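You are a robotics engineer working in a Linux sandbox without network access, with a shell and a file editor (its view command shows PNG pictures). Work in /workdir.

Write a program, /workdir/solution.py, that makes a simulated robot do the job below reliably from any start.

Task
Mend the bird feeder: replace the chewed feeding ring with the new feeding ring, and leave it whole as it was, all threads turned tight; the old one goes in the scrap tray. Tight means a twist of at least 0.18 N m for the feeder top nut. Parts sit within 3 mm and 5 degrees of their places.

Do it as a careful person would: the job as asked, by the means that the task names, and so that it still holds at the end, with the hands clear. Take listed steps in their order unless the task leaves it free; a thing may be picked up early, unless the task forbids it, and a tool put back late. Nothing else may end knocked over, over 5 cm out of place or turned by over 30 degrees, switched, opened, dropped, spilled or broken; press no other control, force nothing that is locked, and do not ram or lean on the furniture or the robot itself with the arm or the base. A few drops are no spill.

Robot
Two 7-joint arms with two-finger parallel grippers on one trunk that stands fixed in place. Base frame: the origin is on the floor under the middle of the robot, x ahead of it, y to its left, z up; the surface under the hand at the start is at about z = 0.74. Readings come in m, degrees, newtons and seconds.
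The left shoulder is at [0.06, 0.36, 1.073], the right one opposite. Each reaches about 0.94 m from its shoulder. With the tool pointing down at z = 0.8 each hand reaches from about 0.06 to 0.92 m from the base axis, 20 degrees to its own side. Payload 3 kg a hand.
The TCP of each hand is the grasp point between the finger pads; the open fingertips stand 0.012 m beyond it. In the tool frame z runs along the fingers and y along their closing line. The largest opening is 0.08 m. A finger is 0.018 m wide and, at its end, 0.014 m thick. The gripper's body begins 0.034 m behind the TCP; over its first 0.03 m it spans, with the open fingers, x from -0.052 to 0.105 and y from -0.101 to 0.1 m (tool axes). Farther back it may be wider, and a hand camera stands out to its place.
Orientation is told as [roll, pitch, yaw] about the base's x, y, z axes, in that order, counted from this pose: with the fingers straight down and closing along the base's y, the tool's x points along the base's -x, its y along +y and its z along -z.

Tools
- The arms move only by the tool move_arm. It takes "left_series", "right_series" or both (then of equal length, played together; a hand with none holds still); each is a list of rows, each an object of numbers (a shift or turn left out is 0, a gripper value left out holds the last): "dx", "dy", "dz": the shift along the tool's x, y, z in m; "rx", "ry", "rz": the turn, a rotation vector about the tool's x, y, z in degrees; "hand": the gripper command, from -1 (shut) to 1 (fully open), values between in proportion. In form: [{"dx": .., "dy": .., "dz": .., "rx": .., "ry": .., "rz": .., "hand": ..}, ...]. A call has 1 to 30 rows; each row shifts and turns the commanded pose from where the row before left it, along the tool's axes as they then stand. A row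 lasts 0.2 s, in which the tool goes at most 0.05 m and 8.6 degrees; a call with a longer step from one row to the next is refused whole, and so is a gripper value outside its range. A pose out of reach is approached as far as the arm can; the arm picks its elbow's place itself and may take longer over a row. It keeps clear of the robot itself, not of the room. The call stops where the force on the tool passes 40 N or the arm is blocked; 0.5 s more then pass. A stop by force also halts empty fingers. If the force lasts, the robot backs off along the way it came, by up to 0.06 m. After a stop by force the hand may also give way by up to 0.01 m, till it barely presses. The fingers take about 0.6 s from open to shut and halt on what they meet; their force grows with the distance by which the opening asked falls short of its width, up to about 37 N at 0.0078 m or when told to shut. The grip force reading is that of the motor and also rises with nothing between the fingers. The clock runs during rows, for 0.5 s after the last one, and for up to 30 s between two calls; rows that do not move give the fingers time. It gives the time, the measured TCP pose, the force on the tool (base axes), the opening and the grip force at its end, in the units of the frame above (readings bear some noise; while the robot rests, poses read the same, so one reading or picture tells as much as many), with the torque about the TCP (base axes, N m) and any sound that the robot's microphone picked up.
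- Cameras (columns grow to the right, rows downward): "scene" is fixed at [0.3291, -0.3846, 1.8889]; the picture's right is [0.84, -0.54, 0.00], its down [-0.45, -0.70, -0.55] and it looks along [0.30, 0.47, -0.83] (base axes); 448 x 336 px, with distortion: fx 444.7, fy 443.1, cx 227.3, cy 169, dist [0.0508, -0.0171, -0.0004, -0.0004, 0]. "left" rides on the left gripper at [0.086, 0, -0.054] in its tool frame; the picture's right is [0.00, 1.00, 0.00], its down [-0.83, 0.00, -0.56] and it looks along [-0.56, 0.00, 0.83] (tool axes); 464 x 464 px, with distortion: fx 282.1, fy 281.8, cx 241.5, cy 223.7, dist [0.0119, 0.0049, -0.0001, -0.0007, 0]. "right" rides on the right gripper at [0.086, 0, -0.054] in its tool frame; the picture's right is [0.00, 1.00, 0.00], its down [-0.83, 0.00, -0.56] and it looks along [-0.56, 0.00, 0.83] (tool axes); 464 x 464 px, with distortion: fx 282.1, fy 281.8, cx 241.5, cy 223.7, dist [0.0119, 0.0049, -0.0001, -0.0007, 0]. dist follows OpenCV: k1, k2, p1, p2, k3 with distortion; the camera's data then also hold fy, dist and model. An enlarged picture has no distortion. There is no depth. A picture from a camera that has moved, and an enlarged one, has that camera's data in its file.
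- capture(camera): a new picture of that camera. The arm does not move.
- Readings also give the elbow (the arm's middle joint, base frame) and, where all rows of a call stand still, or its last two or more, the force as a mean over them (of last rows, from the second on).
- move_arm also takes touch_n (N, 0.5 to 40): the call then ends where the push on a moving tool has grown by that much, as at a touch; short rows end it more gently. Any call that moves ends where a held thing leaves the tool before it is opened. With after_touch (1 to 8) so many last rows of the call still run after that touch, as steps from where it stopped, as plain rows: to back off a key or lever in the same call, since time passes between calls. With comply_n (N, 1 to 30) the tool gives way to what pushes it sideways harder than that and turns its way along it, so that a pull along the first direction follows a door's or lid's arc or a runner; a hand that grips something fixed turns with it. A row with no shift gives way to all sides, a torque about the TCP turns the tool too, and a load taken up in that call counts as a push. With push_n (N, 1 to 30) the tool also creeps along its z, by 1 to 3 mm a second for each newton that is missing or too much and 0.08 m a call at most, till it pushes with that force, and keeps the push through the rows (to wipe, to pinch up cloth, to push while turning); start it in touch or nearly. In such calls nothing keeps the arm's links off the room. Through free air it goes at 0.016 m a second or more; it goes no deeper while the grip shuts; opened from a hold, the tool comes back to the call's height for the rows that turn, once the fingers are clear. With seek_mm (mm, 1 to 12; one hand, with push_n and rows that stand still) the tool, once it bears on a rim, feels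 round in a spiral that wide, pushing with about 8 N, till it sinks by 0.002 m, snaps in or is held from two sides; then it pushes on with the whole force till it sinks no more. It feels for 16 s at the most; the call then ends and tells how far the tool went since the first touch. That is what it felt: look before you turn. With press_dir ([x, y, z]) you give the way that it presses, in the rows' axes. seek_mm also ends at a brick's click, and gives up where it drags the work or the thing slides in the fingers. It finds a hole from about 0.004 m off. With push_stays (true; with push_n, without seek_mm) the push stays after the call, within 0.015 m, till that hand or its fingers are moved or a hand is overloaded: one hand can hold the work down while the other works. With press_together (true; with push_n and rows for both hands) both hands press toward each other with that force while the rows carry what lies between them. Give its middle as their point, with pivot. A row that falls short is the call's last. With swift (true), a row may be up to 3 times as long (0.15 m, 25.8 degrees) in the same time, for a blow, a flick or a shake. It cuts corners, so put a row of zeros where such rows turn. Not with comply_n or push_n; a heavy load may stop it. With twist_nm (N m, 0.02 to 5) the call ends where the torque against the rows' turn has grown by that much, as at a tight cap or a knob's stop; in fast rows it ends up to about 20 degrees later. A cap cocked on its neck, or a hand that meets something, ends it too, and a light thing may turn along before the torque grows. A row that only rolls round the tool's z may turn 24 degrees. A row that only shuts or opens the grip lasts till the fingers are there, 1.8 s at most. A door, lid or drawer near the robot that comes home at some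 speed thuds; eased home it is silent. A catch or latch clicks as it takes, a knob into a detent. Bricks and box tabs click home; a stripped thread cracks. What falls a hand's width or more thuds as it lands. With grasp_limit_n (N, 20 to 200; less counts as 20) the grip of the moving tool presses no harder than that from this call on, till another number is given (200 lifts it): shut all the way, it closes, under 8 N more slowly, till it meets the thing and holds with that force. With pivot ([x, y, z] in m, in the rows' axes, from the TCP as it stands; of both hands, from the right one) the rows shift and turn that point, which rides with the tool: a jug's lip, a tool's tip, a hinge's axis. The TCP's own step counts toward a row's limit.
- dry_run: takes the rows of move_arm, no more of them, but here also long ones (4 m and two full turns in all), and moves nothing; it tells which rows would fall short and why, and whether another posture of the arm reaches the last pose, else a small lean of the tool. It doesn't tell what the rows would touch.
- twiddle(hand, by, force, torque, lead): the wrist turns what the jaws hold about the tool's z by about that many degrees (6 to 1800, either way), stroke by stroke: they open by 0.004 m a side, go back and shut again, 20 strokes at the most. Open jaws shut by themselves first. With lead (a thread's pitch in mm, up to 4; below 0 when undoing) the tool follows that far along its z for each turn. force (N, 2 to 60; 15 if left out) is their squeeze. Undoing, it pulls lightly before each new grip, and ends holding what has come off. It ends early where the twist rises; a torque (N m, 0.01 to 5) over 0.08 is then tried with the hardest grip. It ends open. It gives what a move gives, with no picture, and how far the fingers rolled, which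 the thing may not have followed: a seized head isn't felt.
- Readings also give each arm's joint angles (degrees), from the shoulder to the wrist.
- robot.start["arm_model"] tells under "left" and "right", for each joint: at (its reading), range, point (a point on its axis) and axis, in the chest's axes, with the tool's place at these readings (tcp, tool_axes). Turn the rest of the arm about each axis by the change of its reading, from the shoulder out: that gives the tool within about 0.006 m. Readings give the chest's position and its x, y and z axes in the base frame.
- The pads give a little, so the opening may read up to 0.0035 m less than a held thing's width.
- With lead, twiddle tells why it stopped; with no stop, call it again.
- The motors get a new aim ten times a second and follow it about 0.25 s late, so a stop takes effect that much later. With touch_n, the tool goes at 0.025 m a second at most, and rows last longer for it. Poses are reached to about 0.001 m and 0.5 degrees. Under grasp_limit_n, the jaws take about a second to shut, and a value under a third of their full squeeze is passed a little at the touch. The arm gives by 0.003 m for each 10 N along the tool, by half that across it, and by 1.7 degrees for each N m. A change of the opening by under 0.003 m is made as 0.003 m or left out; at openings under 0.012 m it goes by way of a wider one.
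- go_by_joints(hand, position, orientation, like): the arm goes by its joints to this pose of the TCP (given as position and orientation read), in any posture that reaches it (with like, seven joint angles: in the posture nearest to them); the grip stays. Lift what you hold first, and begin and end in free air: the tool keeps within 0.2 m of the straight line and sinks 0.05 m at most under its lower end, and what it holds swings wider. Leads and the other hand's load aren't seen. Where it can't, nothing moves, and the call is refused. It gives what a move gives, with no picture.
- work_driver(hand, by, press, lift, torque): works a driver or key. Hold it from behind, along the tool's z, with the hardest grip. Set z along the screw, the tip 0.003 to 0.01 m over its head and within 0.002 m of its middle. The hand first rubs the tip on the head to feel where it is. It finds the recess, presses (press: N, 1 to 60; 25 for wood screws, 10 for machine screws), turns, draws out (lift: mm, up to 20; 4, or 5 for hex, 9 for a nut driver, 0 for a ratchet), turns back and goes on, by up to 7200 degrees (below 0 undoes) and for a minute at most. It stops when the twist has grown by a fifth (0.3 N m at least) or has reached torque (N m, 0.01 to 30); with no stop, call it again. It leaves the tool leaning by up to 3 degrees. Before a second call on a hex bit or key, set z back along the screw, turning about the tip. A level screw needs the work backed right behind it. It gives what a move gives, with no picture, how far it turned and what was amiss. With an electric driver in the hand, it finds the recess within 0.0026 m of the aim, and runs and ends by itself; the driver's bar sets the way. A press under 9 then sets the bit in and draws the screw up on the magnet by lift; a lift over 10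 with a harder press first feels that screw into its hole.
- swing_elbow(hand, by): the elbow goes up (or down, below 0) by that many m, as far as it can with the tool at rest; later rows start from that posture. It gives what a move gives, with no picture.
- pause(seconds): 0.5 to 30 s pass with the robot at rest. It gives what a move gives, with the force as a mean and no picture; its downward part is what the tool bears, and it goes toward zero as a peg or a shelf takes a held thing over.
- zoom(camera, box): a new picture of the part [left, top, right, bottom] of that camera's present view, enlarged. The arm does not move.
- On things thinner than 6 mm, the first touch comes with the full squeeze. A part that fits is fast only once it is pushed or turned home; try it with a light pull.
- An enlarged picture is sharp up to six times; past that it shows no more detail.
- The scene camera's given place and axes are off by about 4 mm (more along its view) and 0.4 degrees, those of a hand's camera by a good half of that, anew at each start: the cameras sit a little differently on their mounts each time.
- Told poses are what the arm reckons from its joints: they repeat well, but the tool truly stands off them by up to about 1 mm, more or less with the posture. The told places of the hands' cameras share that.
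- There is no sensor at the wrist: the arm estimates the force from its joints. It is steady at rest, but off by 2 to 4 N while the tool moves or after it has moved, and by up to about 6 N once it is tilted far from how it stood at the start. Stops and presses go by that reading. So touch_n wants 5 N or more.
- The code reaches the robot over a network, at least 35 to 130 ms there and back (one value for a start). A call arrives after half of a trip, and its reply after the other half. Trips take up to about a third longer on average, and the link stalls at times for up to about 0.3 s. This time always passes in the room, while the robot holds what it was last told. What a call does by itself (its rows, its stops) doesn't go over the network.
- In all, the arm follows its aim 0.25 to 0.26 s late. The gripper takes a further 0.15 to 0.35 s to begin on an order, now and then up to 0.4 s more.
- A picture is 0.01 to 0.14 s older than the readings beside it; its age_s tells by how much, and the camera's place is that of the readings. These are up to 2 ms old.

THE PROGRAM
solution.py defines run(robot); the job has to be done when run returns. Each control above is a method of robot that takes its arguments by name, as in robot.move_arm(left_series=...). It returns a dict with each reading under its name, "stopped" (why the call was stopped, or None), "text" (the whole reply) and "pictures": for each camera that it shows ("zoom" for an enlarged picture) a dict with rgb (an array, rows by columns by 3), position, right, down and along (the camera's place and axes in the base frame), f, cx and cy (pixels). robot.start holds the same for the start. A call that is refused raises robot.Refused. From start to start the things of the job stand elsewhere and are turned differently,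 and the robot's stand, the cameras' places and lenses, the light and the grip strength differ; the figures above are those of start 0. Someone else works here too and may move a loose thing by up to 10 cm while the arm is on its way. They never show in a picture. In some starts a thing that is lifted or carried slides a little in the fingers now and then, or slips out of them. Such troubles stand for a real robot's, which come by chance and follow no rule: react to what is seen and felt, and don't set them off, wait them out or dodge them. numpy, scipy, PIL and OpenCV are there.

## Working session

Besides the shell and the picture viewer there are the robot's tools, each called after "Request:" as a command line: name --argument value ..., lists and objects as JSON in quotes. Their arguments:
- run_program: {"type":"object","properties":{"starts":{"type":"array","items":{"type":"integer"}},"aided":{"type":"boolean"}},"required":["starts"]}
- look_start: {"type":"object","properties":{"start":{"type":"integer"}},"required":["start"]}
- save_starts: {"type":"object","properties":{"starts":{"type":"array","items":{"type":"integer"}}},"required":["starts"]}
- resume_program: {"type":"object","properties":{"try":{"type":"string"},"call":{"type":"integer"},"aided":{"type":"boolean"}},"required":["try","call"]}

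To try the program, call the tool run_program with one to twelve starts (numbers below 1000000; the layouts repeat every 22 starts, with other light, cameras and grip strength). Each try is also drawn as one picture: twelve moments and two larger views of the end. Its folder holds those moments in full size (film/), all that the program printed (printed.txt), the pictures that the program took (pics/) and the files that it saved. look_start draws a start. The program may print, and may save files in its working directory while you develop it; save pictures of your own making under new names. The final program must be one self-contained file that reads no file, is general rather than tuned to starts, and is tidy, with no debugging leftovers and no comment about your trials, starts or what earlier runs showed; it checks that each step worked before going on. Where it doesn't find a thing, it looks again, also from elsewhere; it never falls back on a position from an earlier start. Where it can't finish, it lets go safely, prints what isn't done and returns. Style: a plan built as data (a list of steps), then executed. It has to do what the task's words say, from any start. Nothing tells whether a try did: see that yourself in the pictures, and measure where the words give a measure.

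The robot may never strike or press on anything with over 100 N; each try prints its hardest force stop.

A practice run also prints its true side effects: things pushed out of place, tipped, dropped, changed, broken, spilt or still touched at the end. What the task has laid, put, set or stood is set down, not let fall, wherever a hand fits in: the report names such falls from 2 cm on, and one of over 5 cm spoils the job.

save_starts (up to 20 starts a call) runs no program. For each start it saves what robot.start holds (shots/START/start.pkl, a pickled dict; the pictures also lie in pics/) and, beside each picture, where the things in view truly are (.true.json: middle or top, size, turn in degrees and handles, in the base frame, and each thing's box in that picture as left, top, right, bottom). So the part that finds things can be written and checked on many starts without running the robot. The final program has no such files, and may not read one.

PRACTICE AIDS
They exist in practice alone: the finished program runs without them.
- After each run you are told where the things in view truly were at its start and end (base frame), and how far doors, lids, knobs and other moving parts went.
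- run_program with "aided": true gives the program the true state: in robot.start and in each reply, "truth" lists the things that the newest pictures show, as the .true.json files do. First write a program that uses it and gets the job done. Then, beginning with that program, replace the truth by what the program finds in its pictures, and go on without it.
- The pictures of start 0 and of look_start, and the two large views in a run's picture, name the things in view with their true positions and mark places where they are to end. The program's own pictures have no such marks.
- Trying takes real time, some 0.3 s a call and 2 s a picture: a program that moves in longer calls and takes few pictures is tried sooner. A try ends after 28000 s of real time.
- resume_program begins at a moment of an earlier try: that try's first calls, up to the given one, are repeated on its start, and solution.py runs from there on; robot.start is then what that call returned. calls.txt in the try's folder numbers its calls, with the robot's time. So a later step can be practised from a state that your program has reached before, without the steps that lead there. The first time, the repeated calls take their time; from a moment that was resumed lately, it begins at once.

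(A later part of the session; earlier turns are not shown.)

```bash
cd /workdir/dev; cat src/50_bench.py
```

```text
# ---------------------------------------------------------------- the bench: what is where

LOOKOUTS = [(0.42, 0.42), (0.62, 0.40), (0.60, 0.14), (0.42, 0.16)]
REST = (0.36, 0.46)
# From where a part is seen all round: yaws to choose from, tilt, height over the part's middle.
SIDES = [((-100, -130, -70), 0, 0.135), ((-10, -35, 15), 0, 0.095), ((75, 50, 95), 0, 0.095), ((110, 90, 70), 50, 0.125)]
# How far a guess may be off, as `fit` takes it.
STANDING, FALLEN = (0.01, 0.003, 1.5, 10), (0.01, 0.005, 8, 8)
CLOSE_UP, IN_HAND = (0.003, 0.002, 1.0, 3), (0.003, 0.003, 2.5, 1)
LOOKALIKE = {'dish': 'tray', 'tray': 'dish', 'old ring': 'new ring', 'new ring': 'old ring'}

Approach = namedtuple('Approach', 'merit hand grip stance')


class Bench:
    """Finds the things, keeps track of them, and plans where hands and parts have room."""

    def __init__(self, robot):
        self.robot = robot
        self.hands = [Hand(robot, 'left'), Hand(robot, 'right')]
        self.level, self.table = 0.74, None
        self.stack = ['dish', 'rod', 'old ring', 'tube', 'collar', 'roof', 'nut']
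        self.at = {}

    # -- what is known

    def things(self, without=()):
        poses = {**self.at, **{hand.part: hand.load for hand in self.hands if hand.part}}
        return [(SHAPES[name], pose) for name, pose in poses.items() if name not in without]

    def seat(self, name):
        dish = self.at['dish']
        return Pose(dish.out(UP * SEAT[name]), dish.R)

    def middle(self, name, pose=None):
        return (pose or self.at[name]).out(UP * SHAPES[name].height / 2)

    def off_axis(self, point):
        """How far a point is from the feeder's axis."""
        return np.linalg.norm(self.at['dish'].into(point)[:2])

    def ground(self, name, point):
        """The height of what a loose part at a point lies on: the floor of the dish or the tray, or the table."""
        for vessel, floor in (('dish', SEAT['rod']), ('tray', Tray.floor)):
            if name in GRIPS and vessel in self.at and np.linalg.norm((point - self.at[vessel].p)[:2]) < 0.06:
                return self.level + floor
        return self.level

    def members(self, name):
        return list(self.stack) if name == 'dish' else [name]

    def group(self, name):
        if name != 'dish':
            return [(SHAPES[name], 0.0)]
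        shown = [n for n in self.stack if n in ('dish', 'rod') or n in self.stack[-2:]]
        return [(SHAPES[n], self.at['dish'].into(self.at[n].p)[2] if n in self.at else SEAT[n]) for n in shown]

    def note(self, name, pose):
        """Record where a thing was seen; the dish takes its stack along. Gives how far it is from the record."""
        if pose.lean < 0.8:
            pose = Pose(pose.p, spin(UP * np.arctan2(pose.R[1, 0], pose.R[0, 0])))
        old = self.at.get(name)
        if name == 'dish':
            for n in self.stack[1:]:
                self.at[n] = pose.carry(old.inverse().carry(self.at[n]) if old else upright(0, 0, SEAT[n]))
        self.at[name] = pose
        return np.linalg.norm(pose.p - old.p) if old else np.inf

    # -- looking

    def lookout(self, hand, x, y):
        self.travel(hand, plain(x, y * hand.side, self.level + 0.32))
        return hand.look()

    def scene(self):
        return View(self.robot.capture(camera='scene')['pictures']['scene'])

    def guesses(self, name, points, lean=180):
        """The poses, up to a lean, that a thing may have on the table under one of the points."""
        rests = [rest for rest in SHAPES[name].rests() if rest.lean <= lean + 1]
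        return [rest.shifted([*point[:2], self.ground(name, point)]) for point in points for rest in rests]

    def spot_in(self, view, name, lean=180):
        """Look for a thing anywhere on the table. Gives (how clearly it shows, its pose), or None."""
        group, others, spots = self.group(name), self.things(self.members(name)), self.table.spots(2)
        if name in self.at:
            spots = likely_spots(view, SHAPES[name], spots[self.table.distance(spots) > 0]) + [self.middle(name)]
        else:
            spots = likely_spots(view, SHAPES[name], spots)
        poses = [locate(view, group, self.guesses(name, spots, lean), others, 0.05, STANDING)]
        if name in GRIPS and name in self.at:
            poses.append(locate(view, group, [self.seat(name)], others, 0.006, STANDING))
        poses = [pose for pose in poses if pose and not self.mistaken(name, pose)]
        return max(((agreement(view, group, pose, others)[0], pose) for pose in poses), key=first, default=None)

    def mistaken(self, name, pose):
        """Whether a sighting lies on the other thing that looks much the same."""
        other = LOOKALIKE.get(name)
        return other in self.at and (np.linalg.norm(self.middle(name, pose) - self.middle(other))
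                                     < 1.2 * SHAPES[other].radius)

    def support(self, name, pose, sightings):
        """How clearly the sightings, taken together, show a thing at that place."""
        apart = [np.linalg.norm(self.middle(name, other) - self.middle(name, pose)) for _, other in sightings]
        return sum((clarity - 0.2) * max(0, 1 - (d / 0.03) ** 2) for (clarity, _), d in zip(sightings, apart))

    def survey(self):
        """Find the feeder, the new ring and the tray, and map the table."""
        views = []
        for hand in self.hands:
            hand.go(hand.stance.shifted(UP * max(0, self.level + 0.3 - hand.pose.p[2])))
        for hand in self.hands[::-1]:
            self.clear_for(hand)
            views += [self.lookout(hand, *spot) for spot in LOOKOUTS]
        self.rest(self.hands[0])
        self.table, scene = Table(self.level, views, []), self.scene()
        for name in ('dish', 'new ring', 'tray'):
            for lean in (0, 180):
                sightings = [s for s in (self.spot_in(view, name, lean) for view in [*views, scene]) if s]
                if any(self.support(name, pose, sightings) > 0.6 for _, pose in sightings):
                    break
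            if not sightings:
                raise Trouble(f'the {name} is nowhere to be seen')
            self.note(name, max(sightings, key=lambda s: self.support(name, s[1], sightings))[1])
            NOTE('found', self, name, len(sightings), round(self.support(name, self.at[name], sightings), 2))
        self.table = Table(self.level, views, self.things())
        NOTE('map', self)
        self.hands.sort(key=lambda h: -h.side * (self.at['dish'].p[1] + self.at['new ring'].p[1]))

    def search(self, hand, name):
        """Find a thing that is not where it was. Clear sightings are followed up at once, faint ones at the end."""
        last, faint = self.at[name], []
        for view in self.views_for(hand, self.middle(name)):
            sighting = self.spot_in(view, name)
            NOTE('sighted', self, name, sighting)
            if sighting:
                clarity, pose = sighting
                faint.append((clarity - max(0, np.linalg.norm((pose.p - last.p)[:2]) - 0.15), pose))
                if self.support(name, pose, faint) > 0.4 and self.confirm(hand, name, faint.pop()[1]):
                    return
        if not any(self.confirm(hand, name, pose) for _, pose in sorted(faint, key=first, reverse=True)[:3]):
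            raise Trouble(f'the {name} is nowhere to be seen')

    def confirm(self, hand, name, pose):
        """Go and see whether a thing is at a pose, and if so, record it."""
        last = self.at[name]
        self.note(name, pose)
        if name in GRIPS:
            found = any(self.examine(h, name) for h in self.hands if not h.part)
        else:
            for stance in self.viewpoints(hand, pose.p, 0.26)[:1]:
                self.clear_for(hand)
                self.travel(hand, stance)
            found = self.close_up(hand, name, 0.02) is not None
        if not found:
            self.note(name, last)
        return found

    def views_for(self, hand, point):
        """Ever more views: from here, from over the point, from the lookouts, and from the scene camera."""
        yield hand.look()
        for stance in self.viewpoints(hand, point, 0.26)[::4][:2]:
            self.clear_for(hand)
            self.travel(hand, stance)
            yield hand.look()
        for other in sorted(self.hands, key=lambda h: -h.side * point[1]):
            if not other.part:
                for x, y in sorted(LOOKOUTS, key=lambda s: np.hypot(point[0] - s[0], point[1] - s[1] * other.side)):
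                    self.clear_for(other)
                    yield self.lookout(other, x, y)
            self.rest(other)
        yield self.scene()

    def viewpoints(self, hand, point, height):
        """Stances at a height over the table from which the camera looks down on a point, the handiest first."""
        tilt = hand.grip.tilt if hand.part else 0
        yaws = sorted(self.yaws(hand, tilt)[::2], key=lambda yaw: abs(yaw - hand.aim.yaw))
        stances = [plain(*point[:2], self.level + height, yaw, tilt) for yaw in yaws]
        stances = [s.shifted(s.pose.R[:, 0] * [-0.03, -0.03, 0]) for s in stances]
        return [s for s in stances if self.can_stand(hand, s)]

    def close_up(self, hand, name, radius=0.008):
        """Measure a thing where it is thought to be. Gives how far off it was, or None if it is not there."""
        guess, group = self.at[name], self.group(name)
        view = hand.look(np.vstack([pose.out(shape.skin(0.01)) for shape, pose in placed(group, guess)]))
        pose = locate(view, group, [guess], self.things(self.members(name)), radius, CLOSE_UP)
        NOTE('seen', self, name, pose)
        return self.note(name, pose) if pose else None

    def inspect(self, hand):
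        """Measure how the part sits in the fingers. Gives its pose."""
        name = hand.part
        view = hand.look(np.vstack([hand.load.out(SHAPES[name].skin(0.01)) - UP * sag for sag in (0, 0.005)]))
        for sags, tilts in (((-0.002, 0, 0.002, 0.005), (0,)), (np.arange(-0.006, 0.02, 0.003), range(-24, 25, 8))):
            guesses = [hand.pose.carry(Pose(np.zeros(3), spin([0, np.radians(tilt), 0]))).carry(hand.grip.held)
                       .shifted(-UP * sag) for sag in sags for tilt in tilts]
            pose = locate(view, self.group(name), guesses, self.things([name]), 0.004, IN_HAND)
            NOTE('held', self, hand, pose)
            if pose:
                hand.grip = hand.grip._replace(held=hand.pose.inverse().carry(pose))
                return pose
        raise Trouble(f'the {name} does not show between the fingers')

    def views_round(self, hand, name):
        """Close views of a part from several sides; none if the hand cannot get to enough of them."""
        middle, stances = self.middle(name), []
        inward = unit((hand.arm.points[0] - middle) * [1, 1, 0])
        for yaws, tilt, height in SIDES:
            choice = [plain(*middle + UP * (height + rise) + inward * back, yaw * hand.side, tilt)
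                      for back, rise, yaw in itertools.product((0, 0.05, 0.1), (0, 0.06), yaws)]
            choice = (s.shifted(s.pose.axis * [-0.08, -0.08, 0]) for s in choice)
            stances += itertools.islice((s for s in choice if self.can_stand(hand, s)), 1)
        if len(stances) < 3:
            return []
        self.clear_for(hand)
        views = []
        for stance in stances:
            with contextlib.suppress(OutOfReach):
                self.travel(hand, stance)
            views.append(hand.look(middle + around(SHAPES[name].size + 0.02, 0.0, CIRCLE)))
        return views

    def examine(self, hand, name):
        """Measure a part from several sides. False if it is not there.

        The first time, this also tells how the hand's camera really sits on its mount.
        """
        shape, group, others = SHAPES[name], self.group(name), self.things([name])
        mounted, on_rod = name in self.stack, self.off_axis(self.middle(name)) < 0.02
        if on_rod and not mounted:
            self.at[name] = self.seat(name)
        views, slack = self.views_round(hand, name), STANDING if mounted else FALLEN
        guesses = [self.at[name].shifted(UP * lift) for lift in (-0.008, -0.004, 0, 0.004, 0.008)]
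        guesses += [] if on_rod else self.guesses(name, [self.middle(name)])
        seen = [p for p in (locate(view, group, guesses, others, 0.025, slack) for view in views) if p]
        if len(seen) < 2:
            return False
        middle, results = np.median([self.middle(name, p) for p in seen], axis=0), []
        leans = [p.R for p in seen] + [p.R * [1, -1, -1] for p in seen if max(shape.leans) > 150 and not on_rod]
        for k, R in enumerate(leans):
            if any(angle(R[:, 2], other[:, 2]) < 10 for other in leans[:k]):
                continue
            pose, trial = Pose(middle - R[:, 2] * shape.height / 2, R), [copy.copy(view) for view in views]
            for reach in np.minimum((0.01, 0.005, 0.002), shape.radius / 3):
                pose, error = fit(trial, group, pose, others, slack, reach, not hand.mount_error)
            clarities = np.sort([agreement(view, group, pose, others)[0] for view in trial])
            afloat = 0 if on_rod else abs(pose.out(shape.corners())[:, 2].min() - self.ground(name, middle))
            results.append((clarities.mean() - 20 * max(0, afloat - 0.002), clarities, pose, error))
        _, clarities, pose, error = max(results, key=first)
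        NOTE('examined', self, name, hand, results, pose, error, views)
        if clarities[-3] < 0.4:
            return False
        hand.mount_error = error
        if mounted:
            self.note('dish', pose.carry(self.at[name].inverse()).carry(self.at['dish']))
        else:
            self.note(name, pose)
            self.stack += [name] * bool(on_rod)
        return True

    def measure_feeder(self):
        if not self.examine(self.hands[0], 'roof'):
            self.search(self.hands[0], 'dish')
            raise Trouble('the feeder is not where it was')
        dish = self.at['dish']
        self.level = self.table.level = dish.p[2] - SHAPES['dish'].resting(dish.lean).p[2]

    # -- room to move

    def gap(self, points, without=()):
        """How near points come to the known things."""
        return min([0.06] + [shape.distance(pose.into(points)).min() for shape, pose in self.things(without)
                             if np.linalg.norm(points[:, :2] - pose.p[:2], axis=1).min() < shape.radius + 0.1])

    def clearance(self, points, without=()):
        return min(self.gap(points, without), self.table.distance(points).min())

    def rest(self, hand):
        if np.linalg.norm(hand.pose.p[:2] - np.array(REST) * [1, hand.side]) > 0.03:
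            yaw, tilt = (110 * hand.side, hand.grip.tilt) if hand.part and hand.grip.tilt > 45 else (0, 0)
            self.travel(hand, plain(REST[0], REST[1] * hand.side, self.level + 0.3, yaw, tilt))

    def clear_for(self, hand):
        for other in self.hands:
            if other is not hand:
                self.rest(other)

    def travel(self, hand, goal):
        """Go to a stance, over the known things on the way and round the unknown ones."""
        points = hand.points()
        for detour in (0, 0.04, 0.08, 0.12):
            route = [hand.aim, *[hand.aim.toward(goal, 0.5).shifted([-detour, 0, 0])] * (detour > 0), goal]
            poses = [a.toward(b, k / 14).pose for a, b in zip(route, route[1:]) for k in range(15)]
            room = [self.table.distance(pose.out(points)).min() if self.table else 1 for pose in poses]
            if min(room) > min(0.025, room[0], room[-1]) - 0.006:
                break
        way = np.vstack([pose.out(points) - UP * pose.p[2] for pose in poses])
        height = max(min(hand.aim.pose.p[2], goal.pose.p[2]), self.level + 0.02 - way[:, 2].min())
        while height < self.level + 0.3 and self.gap(way + UP * height, [hand.part]) < 0.025:
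            height += 0.01
        route = [s.shifted(UP * max(0, height - s.pose.p[2])) for s in route] + [goal]
        hand.go(*(b for a, b in zip([hand.aim, *route], route) if np.abs(hand.row(a, b)).max() > 1e-6),
                step=0.035 if hand.part else 0.045)

    def yaws(self, hand, tilt):
        return np.arange(80, 150, 10) * hand.side if tilt > 45 else np.arange(-180, 100, 15)

    def in_reach(self, hand, stance, above):
        """Whether the arm gets to a stance with room for its wrist, and to a height above it."""
        reach = hand.arm.reach(stance)
        return bool(reach and reach[0] > 8 and reach[1][:, 2].min() > self.level + 0.015
                    and self.clearance(reach[1], [hand.part]) > 0.005 and hand.arm.reach(stance.shifted(UP * above)))

    def can_stand(self, hand, stance):
        """Whether the hand, with what it holds, can stand there in the free."""
        return (self.clearance(stance.pose.out(hand.points()), [hand.part]) > 0.015
                and self.in_reach(hand, stance, max(0.02, self.level + 0.26 - stance.pose.p[2])))

    def approach(self, hands, grip, pose, without, room=0.006, holding=False, also=None):
        """The best way for one of the hands to have a part at a pose in that grip (and pass a test), or None."""
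        points, options = hand_points(grip.width + 0.014 if holding else 0.08), []
        for rank, hand in enumerate(hands):
            for yaw in self.yaws(hand, grip.tilt):
                misfit = np.linalg.norm(grip.misfit(pose, yaw))
                if misfit > 35:
                    continue
                stance = grip.stance(pose, yaw)
                gap = min(self.clearance(s.pose.out(points), without) for s in (stance, stance.standoff))
                liked = 110 * hand.side if grip.tilt > 45 else 0
                if gap >= room and (holding or stance.pose.out(points)[:, 2].min() > self.level - 0.0005):
                    merit = min(gap, 0.03) - 0.0001 * abs(yaw - liked) - 0.0005 * misfit - 0.02 * rank
                    options.append(Approach(merit, hand, grip, stance))
        for option in sorted(options, key=lambda o: -o.merit):
            above = max(0.1, self.level + 0.24 - option.stance.pose.p[2])
            if self.in_reach(option.hand, option.stance, above) and (not also or also(option.stance.yaw)):
                return option
        return None

    def lanes(self, name):
        """The room that hand and wrist will need to hold the rings and the tube from the side, as points."""
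        hand, lanes = self.hands[0], [np.array([[0, 0, 9.0]])]
        needs = [('new ring', self.seat('new ring'), self.stack)] * ('new ring' not in self.stack)
        needs += [(n, self.at[n], [n]) for n in ('new ring', 'tube') if n != name and n not in self.stack]
        for part, pose, without in needs:
            way = self.approach([hand], GRIPS[part], pose, [*without, name])
            if way:
                lanes += [s.pose.out(hand_points(0.08)) for s in (way.stance, way.stance.standoff)]
                lanes.append(hand.arm.reach(way.stance)[1])
        return np.vstack(lanes)

    def parking(self, hand, near, takers, avoid=()):
        """A free spot near a point for the hand's part, where one of the takers (hand, grip) can have it later."""
        name = hand.part
        shape, lanes, spots = SHAPES[name], self.lanes(name), self.table.spots(4)
        short, grip = landing(name, hand.grip)
        room = self.table.room(spots)
        for thing, pose in self.things([name]):
            room = np.minimum(room, np.linalg.norm((spots - pose.p)[:, :2], axis=1) - thing.radius)
        for spot in avoid:
            room = np.minimum(room, np.linalg.norm(spots - spot, axis=1) - 0.03)
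        room -= shape.radius if short < 45 else shape.size + 0.01
        cost = np.linalg.norm((spots - near)[:, :2], axis=1) - 2 * np.minimum(room, 0.06)
        demands = [(0.025, lanes), (0.012, lanes), (0.012, lanes[:1])]
        for (margin, keep_clear), (taker, next_grip) in itertools.product(demands, takers):
            for spot in spots[room > margin][np.argsort(cost[room > margin])]:
                pose = upright(*spot)
                if (hand.arm.may_reach(spot) and taker.arm.may_reach(spot)
                        and shape.distance(pose.into(keep_clear)).min() > margin
                        and self.approach([hand], grip, pose, [name], margin, holding=True)
                        and self.approach([taker], next_grip, pose, [name], margin)):
                    return pose
        raise Trouble(f'there is no free spot for the {name}')
```

```bash
cd /workdir/dev; cat src/60_job.py
```

```text
# ---------------------------------------------------------------- the work

PITCH, THREAD = 0.00125, 0.007   # the nut's rise in a turn, and from its seat to where it comes free
TWIST = 0.35                     # N m; well over the 0.18 asked for, as the wrist's reading is rough
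PRESS = 15                       # N; holds the feeder down on the table against that twist
# Where to try next, from the spot that was measured, when a part does not go in.
SEEK = [np.zeros(3)] * 2 + list(around(0.0012, 0.0, np.arange(5) * 0.8 * np.pi))


class Job(Bench):
    """The steps of the job. Each one starts from whatever state the bench is in, so it can be tried again."""

    # -- taking and putting down

    def holder(self, name):
        return next((hand for hand in self.hands if hand.part == name), None)

    def way_to(self, name, hands, grips):
        """The first of the grips in which one of the hands can take the part, or None."""
        without = self.stack if name in self.stack else [name]
        ways = (self.approach(hands, grip, self.at[name], without, 0.003) for grip in grips)
        return next(filter(None, ways), None)

    def come_to(self, name, way):
        """Bring an open hand round a part. False if the part was not where it was thought to be."""
        hand, mounted = way.hand, name in self.stack
        self.clear_for(hand)
        if hand.opening < 0.078:
            hand.open()
        if not hand.mount_error and not self.examine(hand, name):
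            self.search(hand, name)
            return False
        if mounted and not self.check_feeder(hand, way.stance.standoff):
            return False
        self.travel(hand, way.grip.stance(self.at[name], way.stance.yaw).standoff)
        moved = self.close_up(hand, name)
        if moved is None:
            self.search(hand, 'dish' if mounted else name)
        if moved is None or moved > 0.012:
            return False
        stance = way.grip.stance(self.at[name], way.stance.yaw)
        hand.go(stance.toward(hand.aim, 0.5), step=0.015)
        touched = hand.go(hand.corrected(stance), step=0.005, touch_n=9)
        if touched and np.linalg.norm(hand.pose.p - stance.pose.p) > 0.003:
            hand.go(stance.standoff, step=0.015)
            return False
        return True

    def check_feeder(self, hand, stance):
        """Look at the feeder from over a stance. False if it had been moved."""
        self.travel(hand, stance.shifted(UP * max(0, self.level + 0.23 - stance.pose.p[2])))
        moved = self.close_up(hand, 'dish', 0.015)
        if moved is None:
            self.search(hand, 'dish')
        return moved is not None and moved < 0.015

    def pick_up(self, name, hand, grips):
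        """Pick a part up, off the rod if it is on it: in one of the grips, or else in any. Gives the hand that has it."""
        for _ in range(6):
            if self.holder(name):
                return self.holder(name)
            if name in self.stack:
                self.make_way(name, self.at[name])
            way = self.way_to(name, [hand], grips)
            if not way and name not in self.stack:
                way = self.way_to(name, self.hands, any_grips(name, self.at[name].lean))
            NOTE('way', self, name, way)
            if not way:
                self.fetch_from_under_roof(name)
            elif self.come_to(name, way):
                way.hand.shut(name, way.grip)
                if not self.lift(way.hand):
                    way.hand.part = None
                    raise Trouble(f'the {name} does not come away')
        raise Trouble(f'the hand did not get to the {name}')

    def fetch_from_under_roof(self, name):
        """Move a loose part that no hand can get at, with the roof out of the way meanwhile."""
        if name in self.stack or self.stack[-1] != 'roof' or self.off_axis(self.middle(name)) > 0.15:
            raise Trouble(f'no hand can get at the {name}')
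        self.park('roof')
        self.park(name)
        self.mount('roof')

    def take(self, name, hand, grip):
        """Get a part into that hand and grip, by way of other grips and spots if it has fallen or is hemmed in."""
        for _ in range(5):
            holder = self.pick_up(name, hand, [grip])
            if holder is hand and hand.grip.like(grip):
                return
            self.put_aside(holder, holder.pose.p, (hand, grip))
        raise Trouble(f'the {name} cannot be held as it has to be')

    def make_way(self, name, pose):
        """Move a loose part that keeps the hand from holding a part at a pose on the feeder."""
        def free(*without):
            return self.approach(self.hands[:1], GRIPS[name], pose, [*self.stack, name, *without], 0.003)

        if not free() and not any(hand.part for hand in self.hands):
            for other in GRIPS:
                if other not in self.stack and free(other):
                    return self.park(other)

    def lift(self, hand):
        """Raise the part just gripped until it is free. False, with the part back down, if it holds on."""
        name, start = hand.part, hand.aim
        mounted = name in self.stack
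        axis = self.at['dish'].axis if mounted else UP
        if not mounted and self.on_rim(name):
            free = self.work_loose(hand)
        else:
            free = not hand.go(start.shifted(axis * 0.012), step=0.003, touch_n=6 if name == 'nut' and mounted else 12)
        if not free:
            hand.go(hand.corrected(start), step=0.003, touch_n=20)
            return False
        if mounted:
            self.stack.remove(name)
            hand.go(start.shifted(axis * (SEAT['tip'] + 0.018 - SEAT[name])), step=0.012)
        self.inspect(hand)
        return True

    def on_rim(self, name):
        """Whether a loose part leans on the rim of the dish, where it may be caught."""
        beyond = self.off_axis(self.middle(name)) - SHAPES['dish'].radius
        return 8 < self.at[name].lean < 50 and abs(beyond) < SHAPES[name].radius

    def work_loose(self, hand):
        """Pull lightly at the part and twist it to and fro. True once it no longer takes the dish along."""
        slack, middle, pulled = hand.force[2], self.middle(hand.part, hand.load), hand.aim.shifted(UP * 0.009)
        for twist in (0, 12, -12, 20, -20, 0):
            hand.go(pulled.turned(middle, UP * twist), step=0.003, turn=6)
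            if hand.force[2] > slack - 5:
                hand.go(hand.aim.shifted(UP * 0.01), step=0.003)
                if hand.force[2] > slack - 5:
                    return True
        return False

    def lower(self, hand, stance, axis, force):
        """Lower the tool along an axis toward a stance until its part touches. Gives how far short it stays."""
        def over():
            return (hand.pose.p - stance.pose.p) @ axis

        if over() < 0.012 or not hand.go(hand.corrected(stance.shifted(axis * 0.008)), step=0.005, touch_n=force + 2):
            hand.go(hand.aim.shifted(axis * (-over() - 0.009)), step=0.002, touch_n=force)
        NOTE('lowered', self, hand, over())
        return over()

    def let_go(self, hand, pose):
        """Open the fingers, draw back, and see whether the part has stayed at a pose."""
        name = hand.part
        self.note(name, pose)
        hand.open(hand.grip.width + 0.014)
        hand.go(hand.aim.standoff, step=0.015)
        hand.open()
        if self.close_up(hand, name) is None:
            if name in self.stack:
                self.stack.remove(name)
            self.search(hand, name)

    def set_down(self, hand, spot, without=(), also=None):
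        """Carry the part to a spot on the table or in the tray and release it. False if something is in the way."""
        name = hand.part
        way = self.approach([hand], landing(name, hand.grip)[1], spot, [name, *without], 0.002, True, also)
        if not way:
            return False
        self.travel(hand, way.stance.shifted(UP * 0.03))
        with contextlib.suppress(Trouble):
            self.inspect(hand)
        if self.lower(hand, landing(name, hand.grip)[1].stance(spot, way.stance.yaw), UP, 6) > 0.006:
            hand.go(hand.aim.shifted(UP * 0.04), step=0.015)
            return False
        self.let_go(hand, upright(*hand.load.p[:2], spot.p[2]) if hand.load.lean < 30 else hand.load)
        return True

    def put_aside(self, hand, near, *takers):
        """Put the hand's part on a free spot of the table."""
        tried = []
        for _ in range(3):
            spot = self.parking(hand, near, takers, tried)
            NOTE('spot', self, hand.part, spot)
            if self.set_down(hand, spot):
                return
            tried.append(spot.p)
        raise Trouble(f'the {hand.part} could not be set down')

    def park(self, name):
        """Put a part aside, to be mounted later."""
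        hand, grip = self.hands[0], GRIPS[name]
        self.put_aside(self.pick_up(name, hand, [grip]), self.at['dish'].p - [0.08, 0, 0], (hand, grip))

    # -- the rings

    def ready_new_ring(self):
        """Move the new ring to where it can be held from the side, unless it stands so already."""
        name, hand = 'new ring', self.hands[0]
        if not self.holder(name) and self.gap(self.middle(name)[None], [name]) < 0.04 and not self.examine(hand, name):
            self.search(hand, name)
        if self.holder(name) or not self.approach([hand], GRIPS[name], self.at[name], [name], 0.01):
            holder = self.pick_up(name, hand, [RING_FROM_ABOVE])
            self.put_aside(holder, self.at['dish'].p + [0, 0.15 * hand.side, 0], (hand, GRIPS[name]))

    def tray_hand(self):
        return min(self.hands, key=lambda h: np.linalg.norm(self.at['tray'].p - h.arm.points[0]))

    def take_old_ring_off(self):
        """Stand the old ring on the table, if possible within reach of the hand nearest to the tray."""
        holder = self.pick_up('old ring', self.hands[0], [GRIPS['old ring']])
        takers = [(hand, RING_FROM_ABOVE) for hand in (self.tray_hand(), holder)]
        self.put_aside(holder, (self.at['dish'].p + self.at['tray'].p) / 2, *takers)

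    def in_tray(self):
        place = self.at['tray'].into(self.middle('old ring'))
        return bool(np.all(np.abs(place[:2]) < Tray.half[:2] - 0.02) and place[2] < Tray.floor + 0.032)

    def across_tray(self, yaw):
        """Whether fingers at that yaw would open along the tray's long side."""
        return abs(tool_axes(yaw)[:, 1] @ self.at['tray'].R[:, 0]) > 0.8

    def scrap_old_ring(self):
        hand = self.tray_hand()
        if hand.part or not self.in_tray():
            self.take('old ring', hand, RING_FROM_ABOVE)
            for stance in self.viewpoints(hand, self.at['tray'].p, 0.14)[:1]:
                self.travel(hand, stance)
            if self.close_up(hand, 'tray', 0.015) is None:
                self.search(hand, 'tray')
            floor = upright(*self.at['tray'].p[:2], self.level + Tray.floor)
            if not self.set_down(hand, floor, ['tray'], self.across_tray) or not self.in_tray():
                raise Trouble('the old ring is not in the tray')
        self.rest(hand)

    # -- building up

    def rod_view(self, hand, yaw):
        """The stance from which the camera sees the rod's tip past, or through, the part."""
        stance = hand.grip.stance(self.seat('tip').shifted(UP * 0.025), yaw)
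        return stance.shifted(-stance.pose.R[:, 0] * (0.08 if hand.grip.tilt < 45 else 0))

    def yaw_to_mount(self, hand):
        way = self.approach([hand], hand.grip, self.seat(hand.part), [*self.stack, hand.part], 0.002, True,
                            lambda yaw: self.can_stand(hand, self.rod_view(hand, yaw)))
        if not way:
            raise Trouble(f'the hand has no room to put the {hand.part} on')
        return way.stance.yaw

    def aim_at_rod(self, hand, yaw):
        """Hold the part over the feeder and measure the rod's tip. Gives the pose that the part is to take."""
        name = hand.part
        for _ in range(4):
            tip = self.seat('tip')
            self.travel(hand, self.rod_view(hand, yaw))
            self.inspect(hand)
            view = hand.look(tip.out(around(0.035 if hand.grip.tilt < 45 else 0.025, 0.0, CIRCLE)))
            others = self.things(['rod'])
            rough = locate(view, [(SHAPES['tip'], 0.0)], [tip], others, 0.012, (0.002, 0.0005, 0.01, 1))
            NOTE('seen', self, 'tip', rough)
            if rough:
                self.note('dish', self.at['dish'].shifted((rough.p - tip.p) * [1, 1, 0]))
                goal = self.seat(name)
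                if name == 'tube':
                    ring = locate(view, self.group('new ring'), [self.seat('new ring')], self.things(['new ring']),
                                  0.002, (0.001, 0.0005, 0.01, 1))
                    NOTE('seen', self, 'new ring', ring)
                    if ring:
                        goal = goal.shifted((ring.p - self.seat('new ring').p) * [1, 1, 0])
                return goal
            self.search(hand, 'dish')
        raise Trouble('the rod does not show')

    def thread_on(self, hand, height=0.0):
        """Put the part over the rod and down to that height over its seat."""
        name, yaw = hand.part, self.yaw_to_mount(hand)
        for attempt, offset in enumerate(SEEK):
            if attempt % 3 != 2 and (attempt < 2 or self.over_rod(hand)):
                goal = self.aim_at_rod(hand, yaw)
            aim = goal.shifted(offset + goal.axis * height)
            catch = {'tube': 0.008, 'new ring': 0.008}.get(name, SEAT['tip'] + 0.002 - SEAT[name] - height)
            ready = hand.grip.stance(aim.shifted(aim.axis * (catch + 0.005)), yaw)
            if self.over_rod(hand):
                hand.go(ready.shifted(aim.axis * ((hand.pose.p - ready.pose.p) @ aim.axis)), step=0.02)
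                if hand.go(hand.corrected(ready.shifted(aim.axis * 0.006)), step=0.005, touch_n=9):
                    hand.go(hand.aim.shifted(UP * 0.01), step=0.005)
            hand.settle(ready, 0.0004)
            over = self.slide_down(hand, aim)
            if over > 0.0028 and abs(over - catch) < 0.004:
                hand.feel_in(-aim.axis)
                over = aim.into(self.inspect(hand).p)[2]
                NOTE('felt', over)
                if 0.0028 < over < catch - 0.004:
                    over = self.slide_down(hand, aim)
            if over < 0.0028:
                return
            hand.go(hand.aim.shifted(aim.axis * max(0.006, catch + 0.005 - over)), step=0.005)
            if attempt % 3 == 0:
                hand.go(hand.grip.stance(self.seat('tip').shifted(UP * 0.025), yaw), step=0.012)
        raise Trouble(f'the {name} does not go onto the rod')

    def slide_down(self, hand, goal):
        """Lower the part toward a pose until it touches. Gives how far over that pose it stays."""
        over = self.lower(hand, hand.grip.stance(goal, hand.aim.yaw), goal.axis, 7)
        return over if abs(over) < 0.0015 else goal.into(self.inspect(hand).p)[2]

    def over_rod(self, hand):
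        return self.seat('tip').into(hand.load.p)[2] > 0.004

    def check_seated(self, name):
        place = self.seat(name).into(self.at[name].p)
        askew = angle(self.at[name].axis, self.at['dish'].axis)
        NOTE('seated', self, name, place, askew)
        if np.linalg.norm(place[:2]) > 0.003 or abs(place[2]) > 0.003 or askew > 3:
            raise Trouble(f'the {name} does not sit in its place')

    def mount(self, name):
        """Put a part in its place on the feeder."""
        hand = self.hands[0]
        self.make_way(name, self.seat(name))
        self.take(name, hand, GRIPS[name])
        self.thread_on(hand)
        self.stack.append(name)
        self.let_go(hand, hand.load)
        self.check_seated(name)

    # -- the nut

    def stroke_range(self, hand):
        """The longest run of yaws through which the hand can turn the nut."""
        points, best, run = hand_points(0.04), [], []
        for yaw in range(-240, 150, 10):
            stance = GRIPS['nut'].stance(self.seat('nut'), yaw)
            reach = hand.arm.reach(stance)
            free = reach and reach[0] > 8 and self.clearance(stance.pose.out(points), [*self.stack, 'nut']) > 0.005
            run = run + [yaw] if free else []
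            best = max(best, run, key=len)
        if len(best) < 8:
            raise Trouble('the hand has no room to turn the nut')
        return best[0], best[-1]

    def come_to_nut(self):
        for _ in range(5):
            way = self.way_to('nut', self.hands[:1], [GRIPS['nut']])
            if way and self.come_to('nut', way):
                return
        raise Trouble('the hand did not get to the nut')

    def nut_gap(self, hand):
        """Measure, with the fingers open round it, how far the nut stands over the roof."""
        nut = self.at['nut']
        view = hand.look(nut.out(np.vstack([around(0.034, z, CIRCLE) for z in (-0.02, 0.02)])))
        for name, lifts in (('roof', [0]), ('nut', np.arange(-0.003, 0.0031, 0.001))):
            guesses = [self.at[name].shifted(UP * lift) for lift in lifts]
            pose = locate(view, self.group(name), guesses, self.things([name]), 0.005, (0.002, 0.002, 0.5, 1))
            NOTE('seen', self, name, pose)
            if not pose:
                raise Trouble('the nut is not between the fingers')
            if name == 'roof':
                self.note('dish', self.at['dish'].shifted(pose.p - self.at['roof'].p))
            self.at[name] = Pose(pose.p, self.at['dish'].R)
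        gap = self.at['roof'].into(self.at['nut'].p)[2] - (SEAT['nut'] - SEAT['roof'])
        NOTE('gap', self, gap)
        return gap

    def new_grip(self, hand, yaw, measure):
        """Let go of the nut, turn back to a yaw and grip it again. Gives its gap if that is to be measured."""
        hand.open(0.042)
        hand.roll_to(yaw)
        gap = self.nut_gap(hand) if measure else None
        hand.settle(GRIPS['nut'].stance(self.at['nut'], yaw), 0.0007)
        hand.shut('nut', GRIPS['nut'])
        return gap

    def turn_nut(self, hand, yaw, **options):
        start = hand.aim.yaw
        stopped = hand.roll_to(yaw, (yaw - start) / 360 * PITCH, **options)
        self.at['nut'] = self.at['nut'].shifted(self.at['dish'].axis * (hand.stance.yaw - start) / 360 * PITCH)
        return stopped

    def unscrew(self):
        hand = self.hands[0]
        if 'nut' not in self.stack:
            return
        self.come_to_nut()
        low, high = self.stroke_range(hand)
        for stroke in range(int(2 * THREAD / PITCH * 360 / (high - low))):
            gap = self.new_grip(hand, low, stroke % 3 == 0)
            if gap is not None and gap < 0.0012:
                self.turn_nut(hand, low + 40, turn=8, push_n=PRESS)
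                self.turn_nut(hand, high, push_n=4)
            else:
                self.turn_nut(hand, high)
            if self.seat('nut').into(self.at['nut'].p)[2] > THREAD + 0.0003 and self.lift(hand):
                return
        raise Trouble('the nut does not come off')

    def screw_on(self):
        hand = self.hands[0]
        low, high = self.stroke_range(hand)
        if 'roof' not in self.stack:
            self.mount('roof')
        if 'nut' in self.stack:
            self.come_to_nut()
        else:
            self.take('nut', hand, GRIPS['nut'])
            self.thread_on(hand, THREAD)
            self.stack.append('nut')
            self.at['nut'] = hand.load
            self.turn_nut(hand, low, turn=12, push_n=5)
        idle = []
        for stroke in range(int(2 * THREAD / PITCH * 360 / (high - low))):
            guess = self.seat('nut').into(self.at['nut'].p)[2]
            gap = self.new_grip(hand, high, stroke % 2 == 0 or guess < 0.003)
            free_run = ((guess if gap is None else gap) - 0.0011) / PITCH * 360
            if free_run > 20:
                self.turn_nut(hand, max(low, high - free_run), push_n=6)
                idle.append(hand.torque[2])
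            if self.tighten(hand, low, np.median(idle) if idle else 0.15):
                hand.open(0.042)
                gap = self.nut_gap(hand)
                hand.go(hand.aim.shifted(UP * 0.07), step=0.015)
                if gap > 0.0012:
                    raise Trouble('the nut binds before it is down')
                return
        raise Trouble('the nut does not get tight')

    def tighten(self, hand, low, idle):
        """Turn on slowly, pressing the feeder down so that it stays put. True once the nut is tight.

        idle is the twist that the wrist reads while the nut runs free.
        """
        twists = []
        while hand.aim.yaw > low + 10:
            if twists:
                stopped = self.turn_nut(hand, hand.aim.yaw - 4, turn=3, push_n=PRESS)
            else:
                stopped = self.turn_nut(hand, max(low, hand.aim.yaw - 100), turn=5, push_n=PRESS, twist_nm=0.25)
            twists.append(0.25 if stopped else hand.torque[2] - idle)
            NOTE('twists', np.round(twists, 2), round(idle, 2))
            if min(twists[-2:]) > TWIST and len(twists) > 1 or len(twists) > 10 and np.median(twists) > 0.75 * TWIST:
                self.turn_nut(hand, hand.aim.yaw - 4, turn=3, push_n=PRESS)
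                return True
            if max(twists[-3:]) < 0.22:
                twists = []
        return False

    # -- the end

    def check_whole(self):
        """See that the feeder stands whole, and draw the hands back."""
        hand = self.hands[0]
        if not self.check_feeder(hand, plain(*(self.at['dish'].p + [-0.08, 0, 0.25]))):
            raise Trouble('the feeder is not where it was')
        for name in ('roof', 'nut'):
            self.check_seated(name)
        for hand in self.hands:
            self.rest(hand)

    def empty(self, hand):
        """Leave a hand open and drawn back, with what it carried on the table."""
        if hand.part and hand.part not in self.stack:
            grip = GRIPS[hand.part]
            self.put_aside(hand, hand.pose.p, (self.hands[0], grip), (hand, grip))
        elif hand.opening < 0.078:
            hand.open()
            hand.go(hand.aim.standoff, step=0.015)

    def recover(self):
        """Get back to a state from which a step can start over."""
        for hand in self.hands:
            self.empty(hand)
            if hand.lost and hand.lost[0] not in self.stack:
                name, pose = hand.lost
                self.at[name] = upright(*pose.p[:2], self.level)
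                self.search(hand, name)
            hand.lost = None

    def put_straight_down(self, hand):
        if hand.part and hand.part not in self.stack:
            hand.go(hand.aim.shifted(UP * (self.level - hand.pose.p[2])), step=0.005, touch_n=6)
            hand.part = None

    def give_up(self):
        """Put down whatever is held, and draw the hands back."""
        for hand, action in itertools.product(self.hands, (self.empty, self.put_straight_down, self.empty, self.rest)):
            with contextlib.suppress(Trouble, self.robot.Refused):
                action(hand)


PLAN = [
    ('find the things', Job.survey),
    ('check the camera on the feeder', Job.measure_feeder),
    ('unscrew the nut', Job.unscrew),
    ('put the nut aside', Job.park, 'nut'),
    ('take the roof off', Job.park, 'roof'),
    ('take the collar off', Job.park, 'collar'),
    ('get the new ring ready', Job.ready_new_ring),
    ('take the tube off', Job.park, 'tube'),
    ('take the chewed ring off', Job.take_old_ring_off),
    ('put the new ring on', Job.mount, 'new ring'),
    ('put the tube on', Job.mount, 'tube'),
    ('put the collar on', Job.mount, 'collar'),
    ('put the roof on', Job.mount, 'roof'),
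    ('screw the nut on tight', Job.screw_on),
    ('put the chewed ring in the scrap tray', Job.scrap_old_ring),
    ('check the feeder', Job.check_whole),
]
TRIES = 5


def perform(job, step, arguments):
    """Do a step, starting it over after trouble. Gives the last trouble, or None if it worked."""
    trouble = None
    for _ in range(TRIES):
        try:
            if trouble:
                job.recover()
            step(job, *arguments)
            return None
        except (Trouble, job.robot.Refused) as error:
            trouble = error
            print(f'Trouble: {trouble}.')
    return trouble


def run(robot):
    job = Job(robot)
    for index, (title, step, *arguments) in enumerate(PLAN):
        NOTE('step', job, title)
        if perform(job, step, arguments):
            job.give_up()
            print('Not done: ' + '; '.join(title for title, *_ in PLAN[index:]) + '.')
            return
    print('The feeder is mended and the chewed ring is in the scrap tray.')
```

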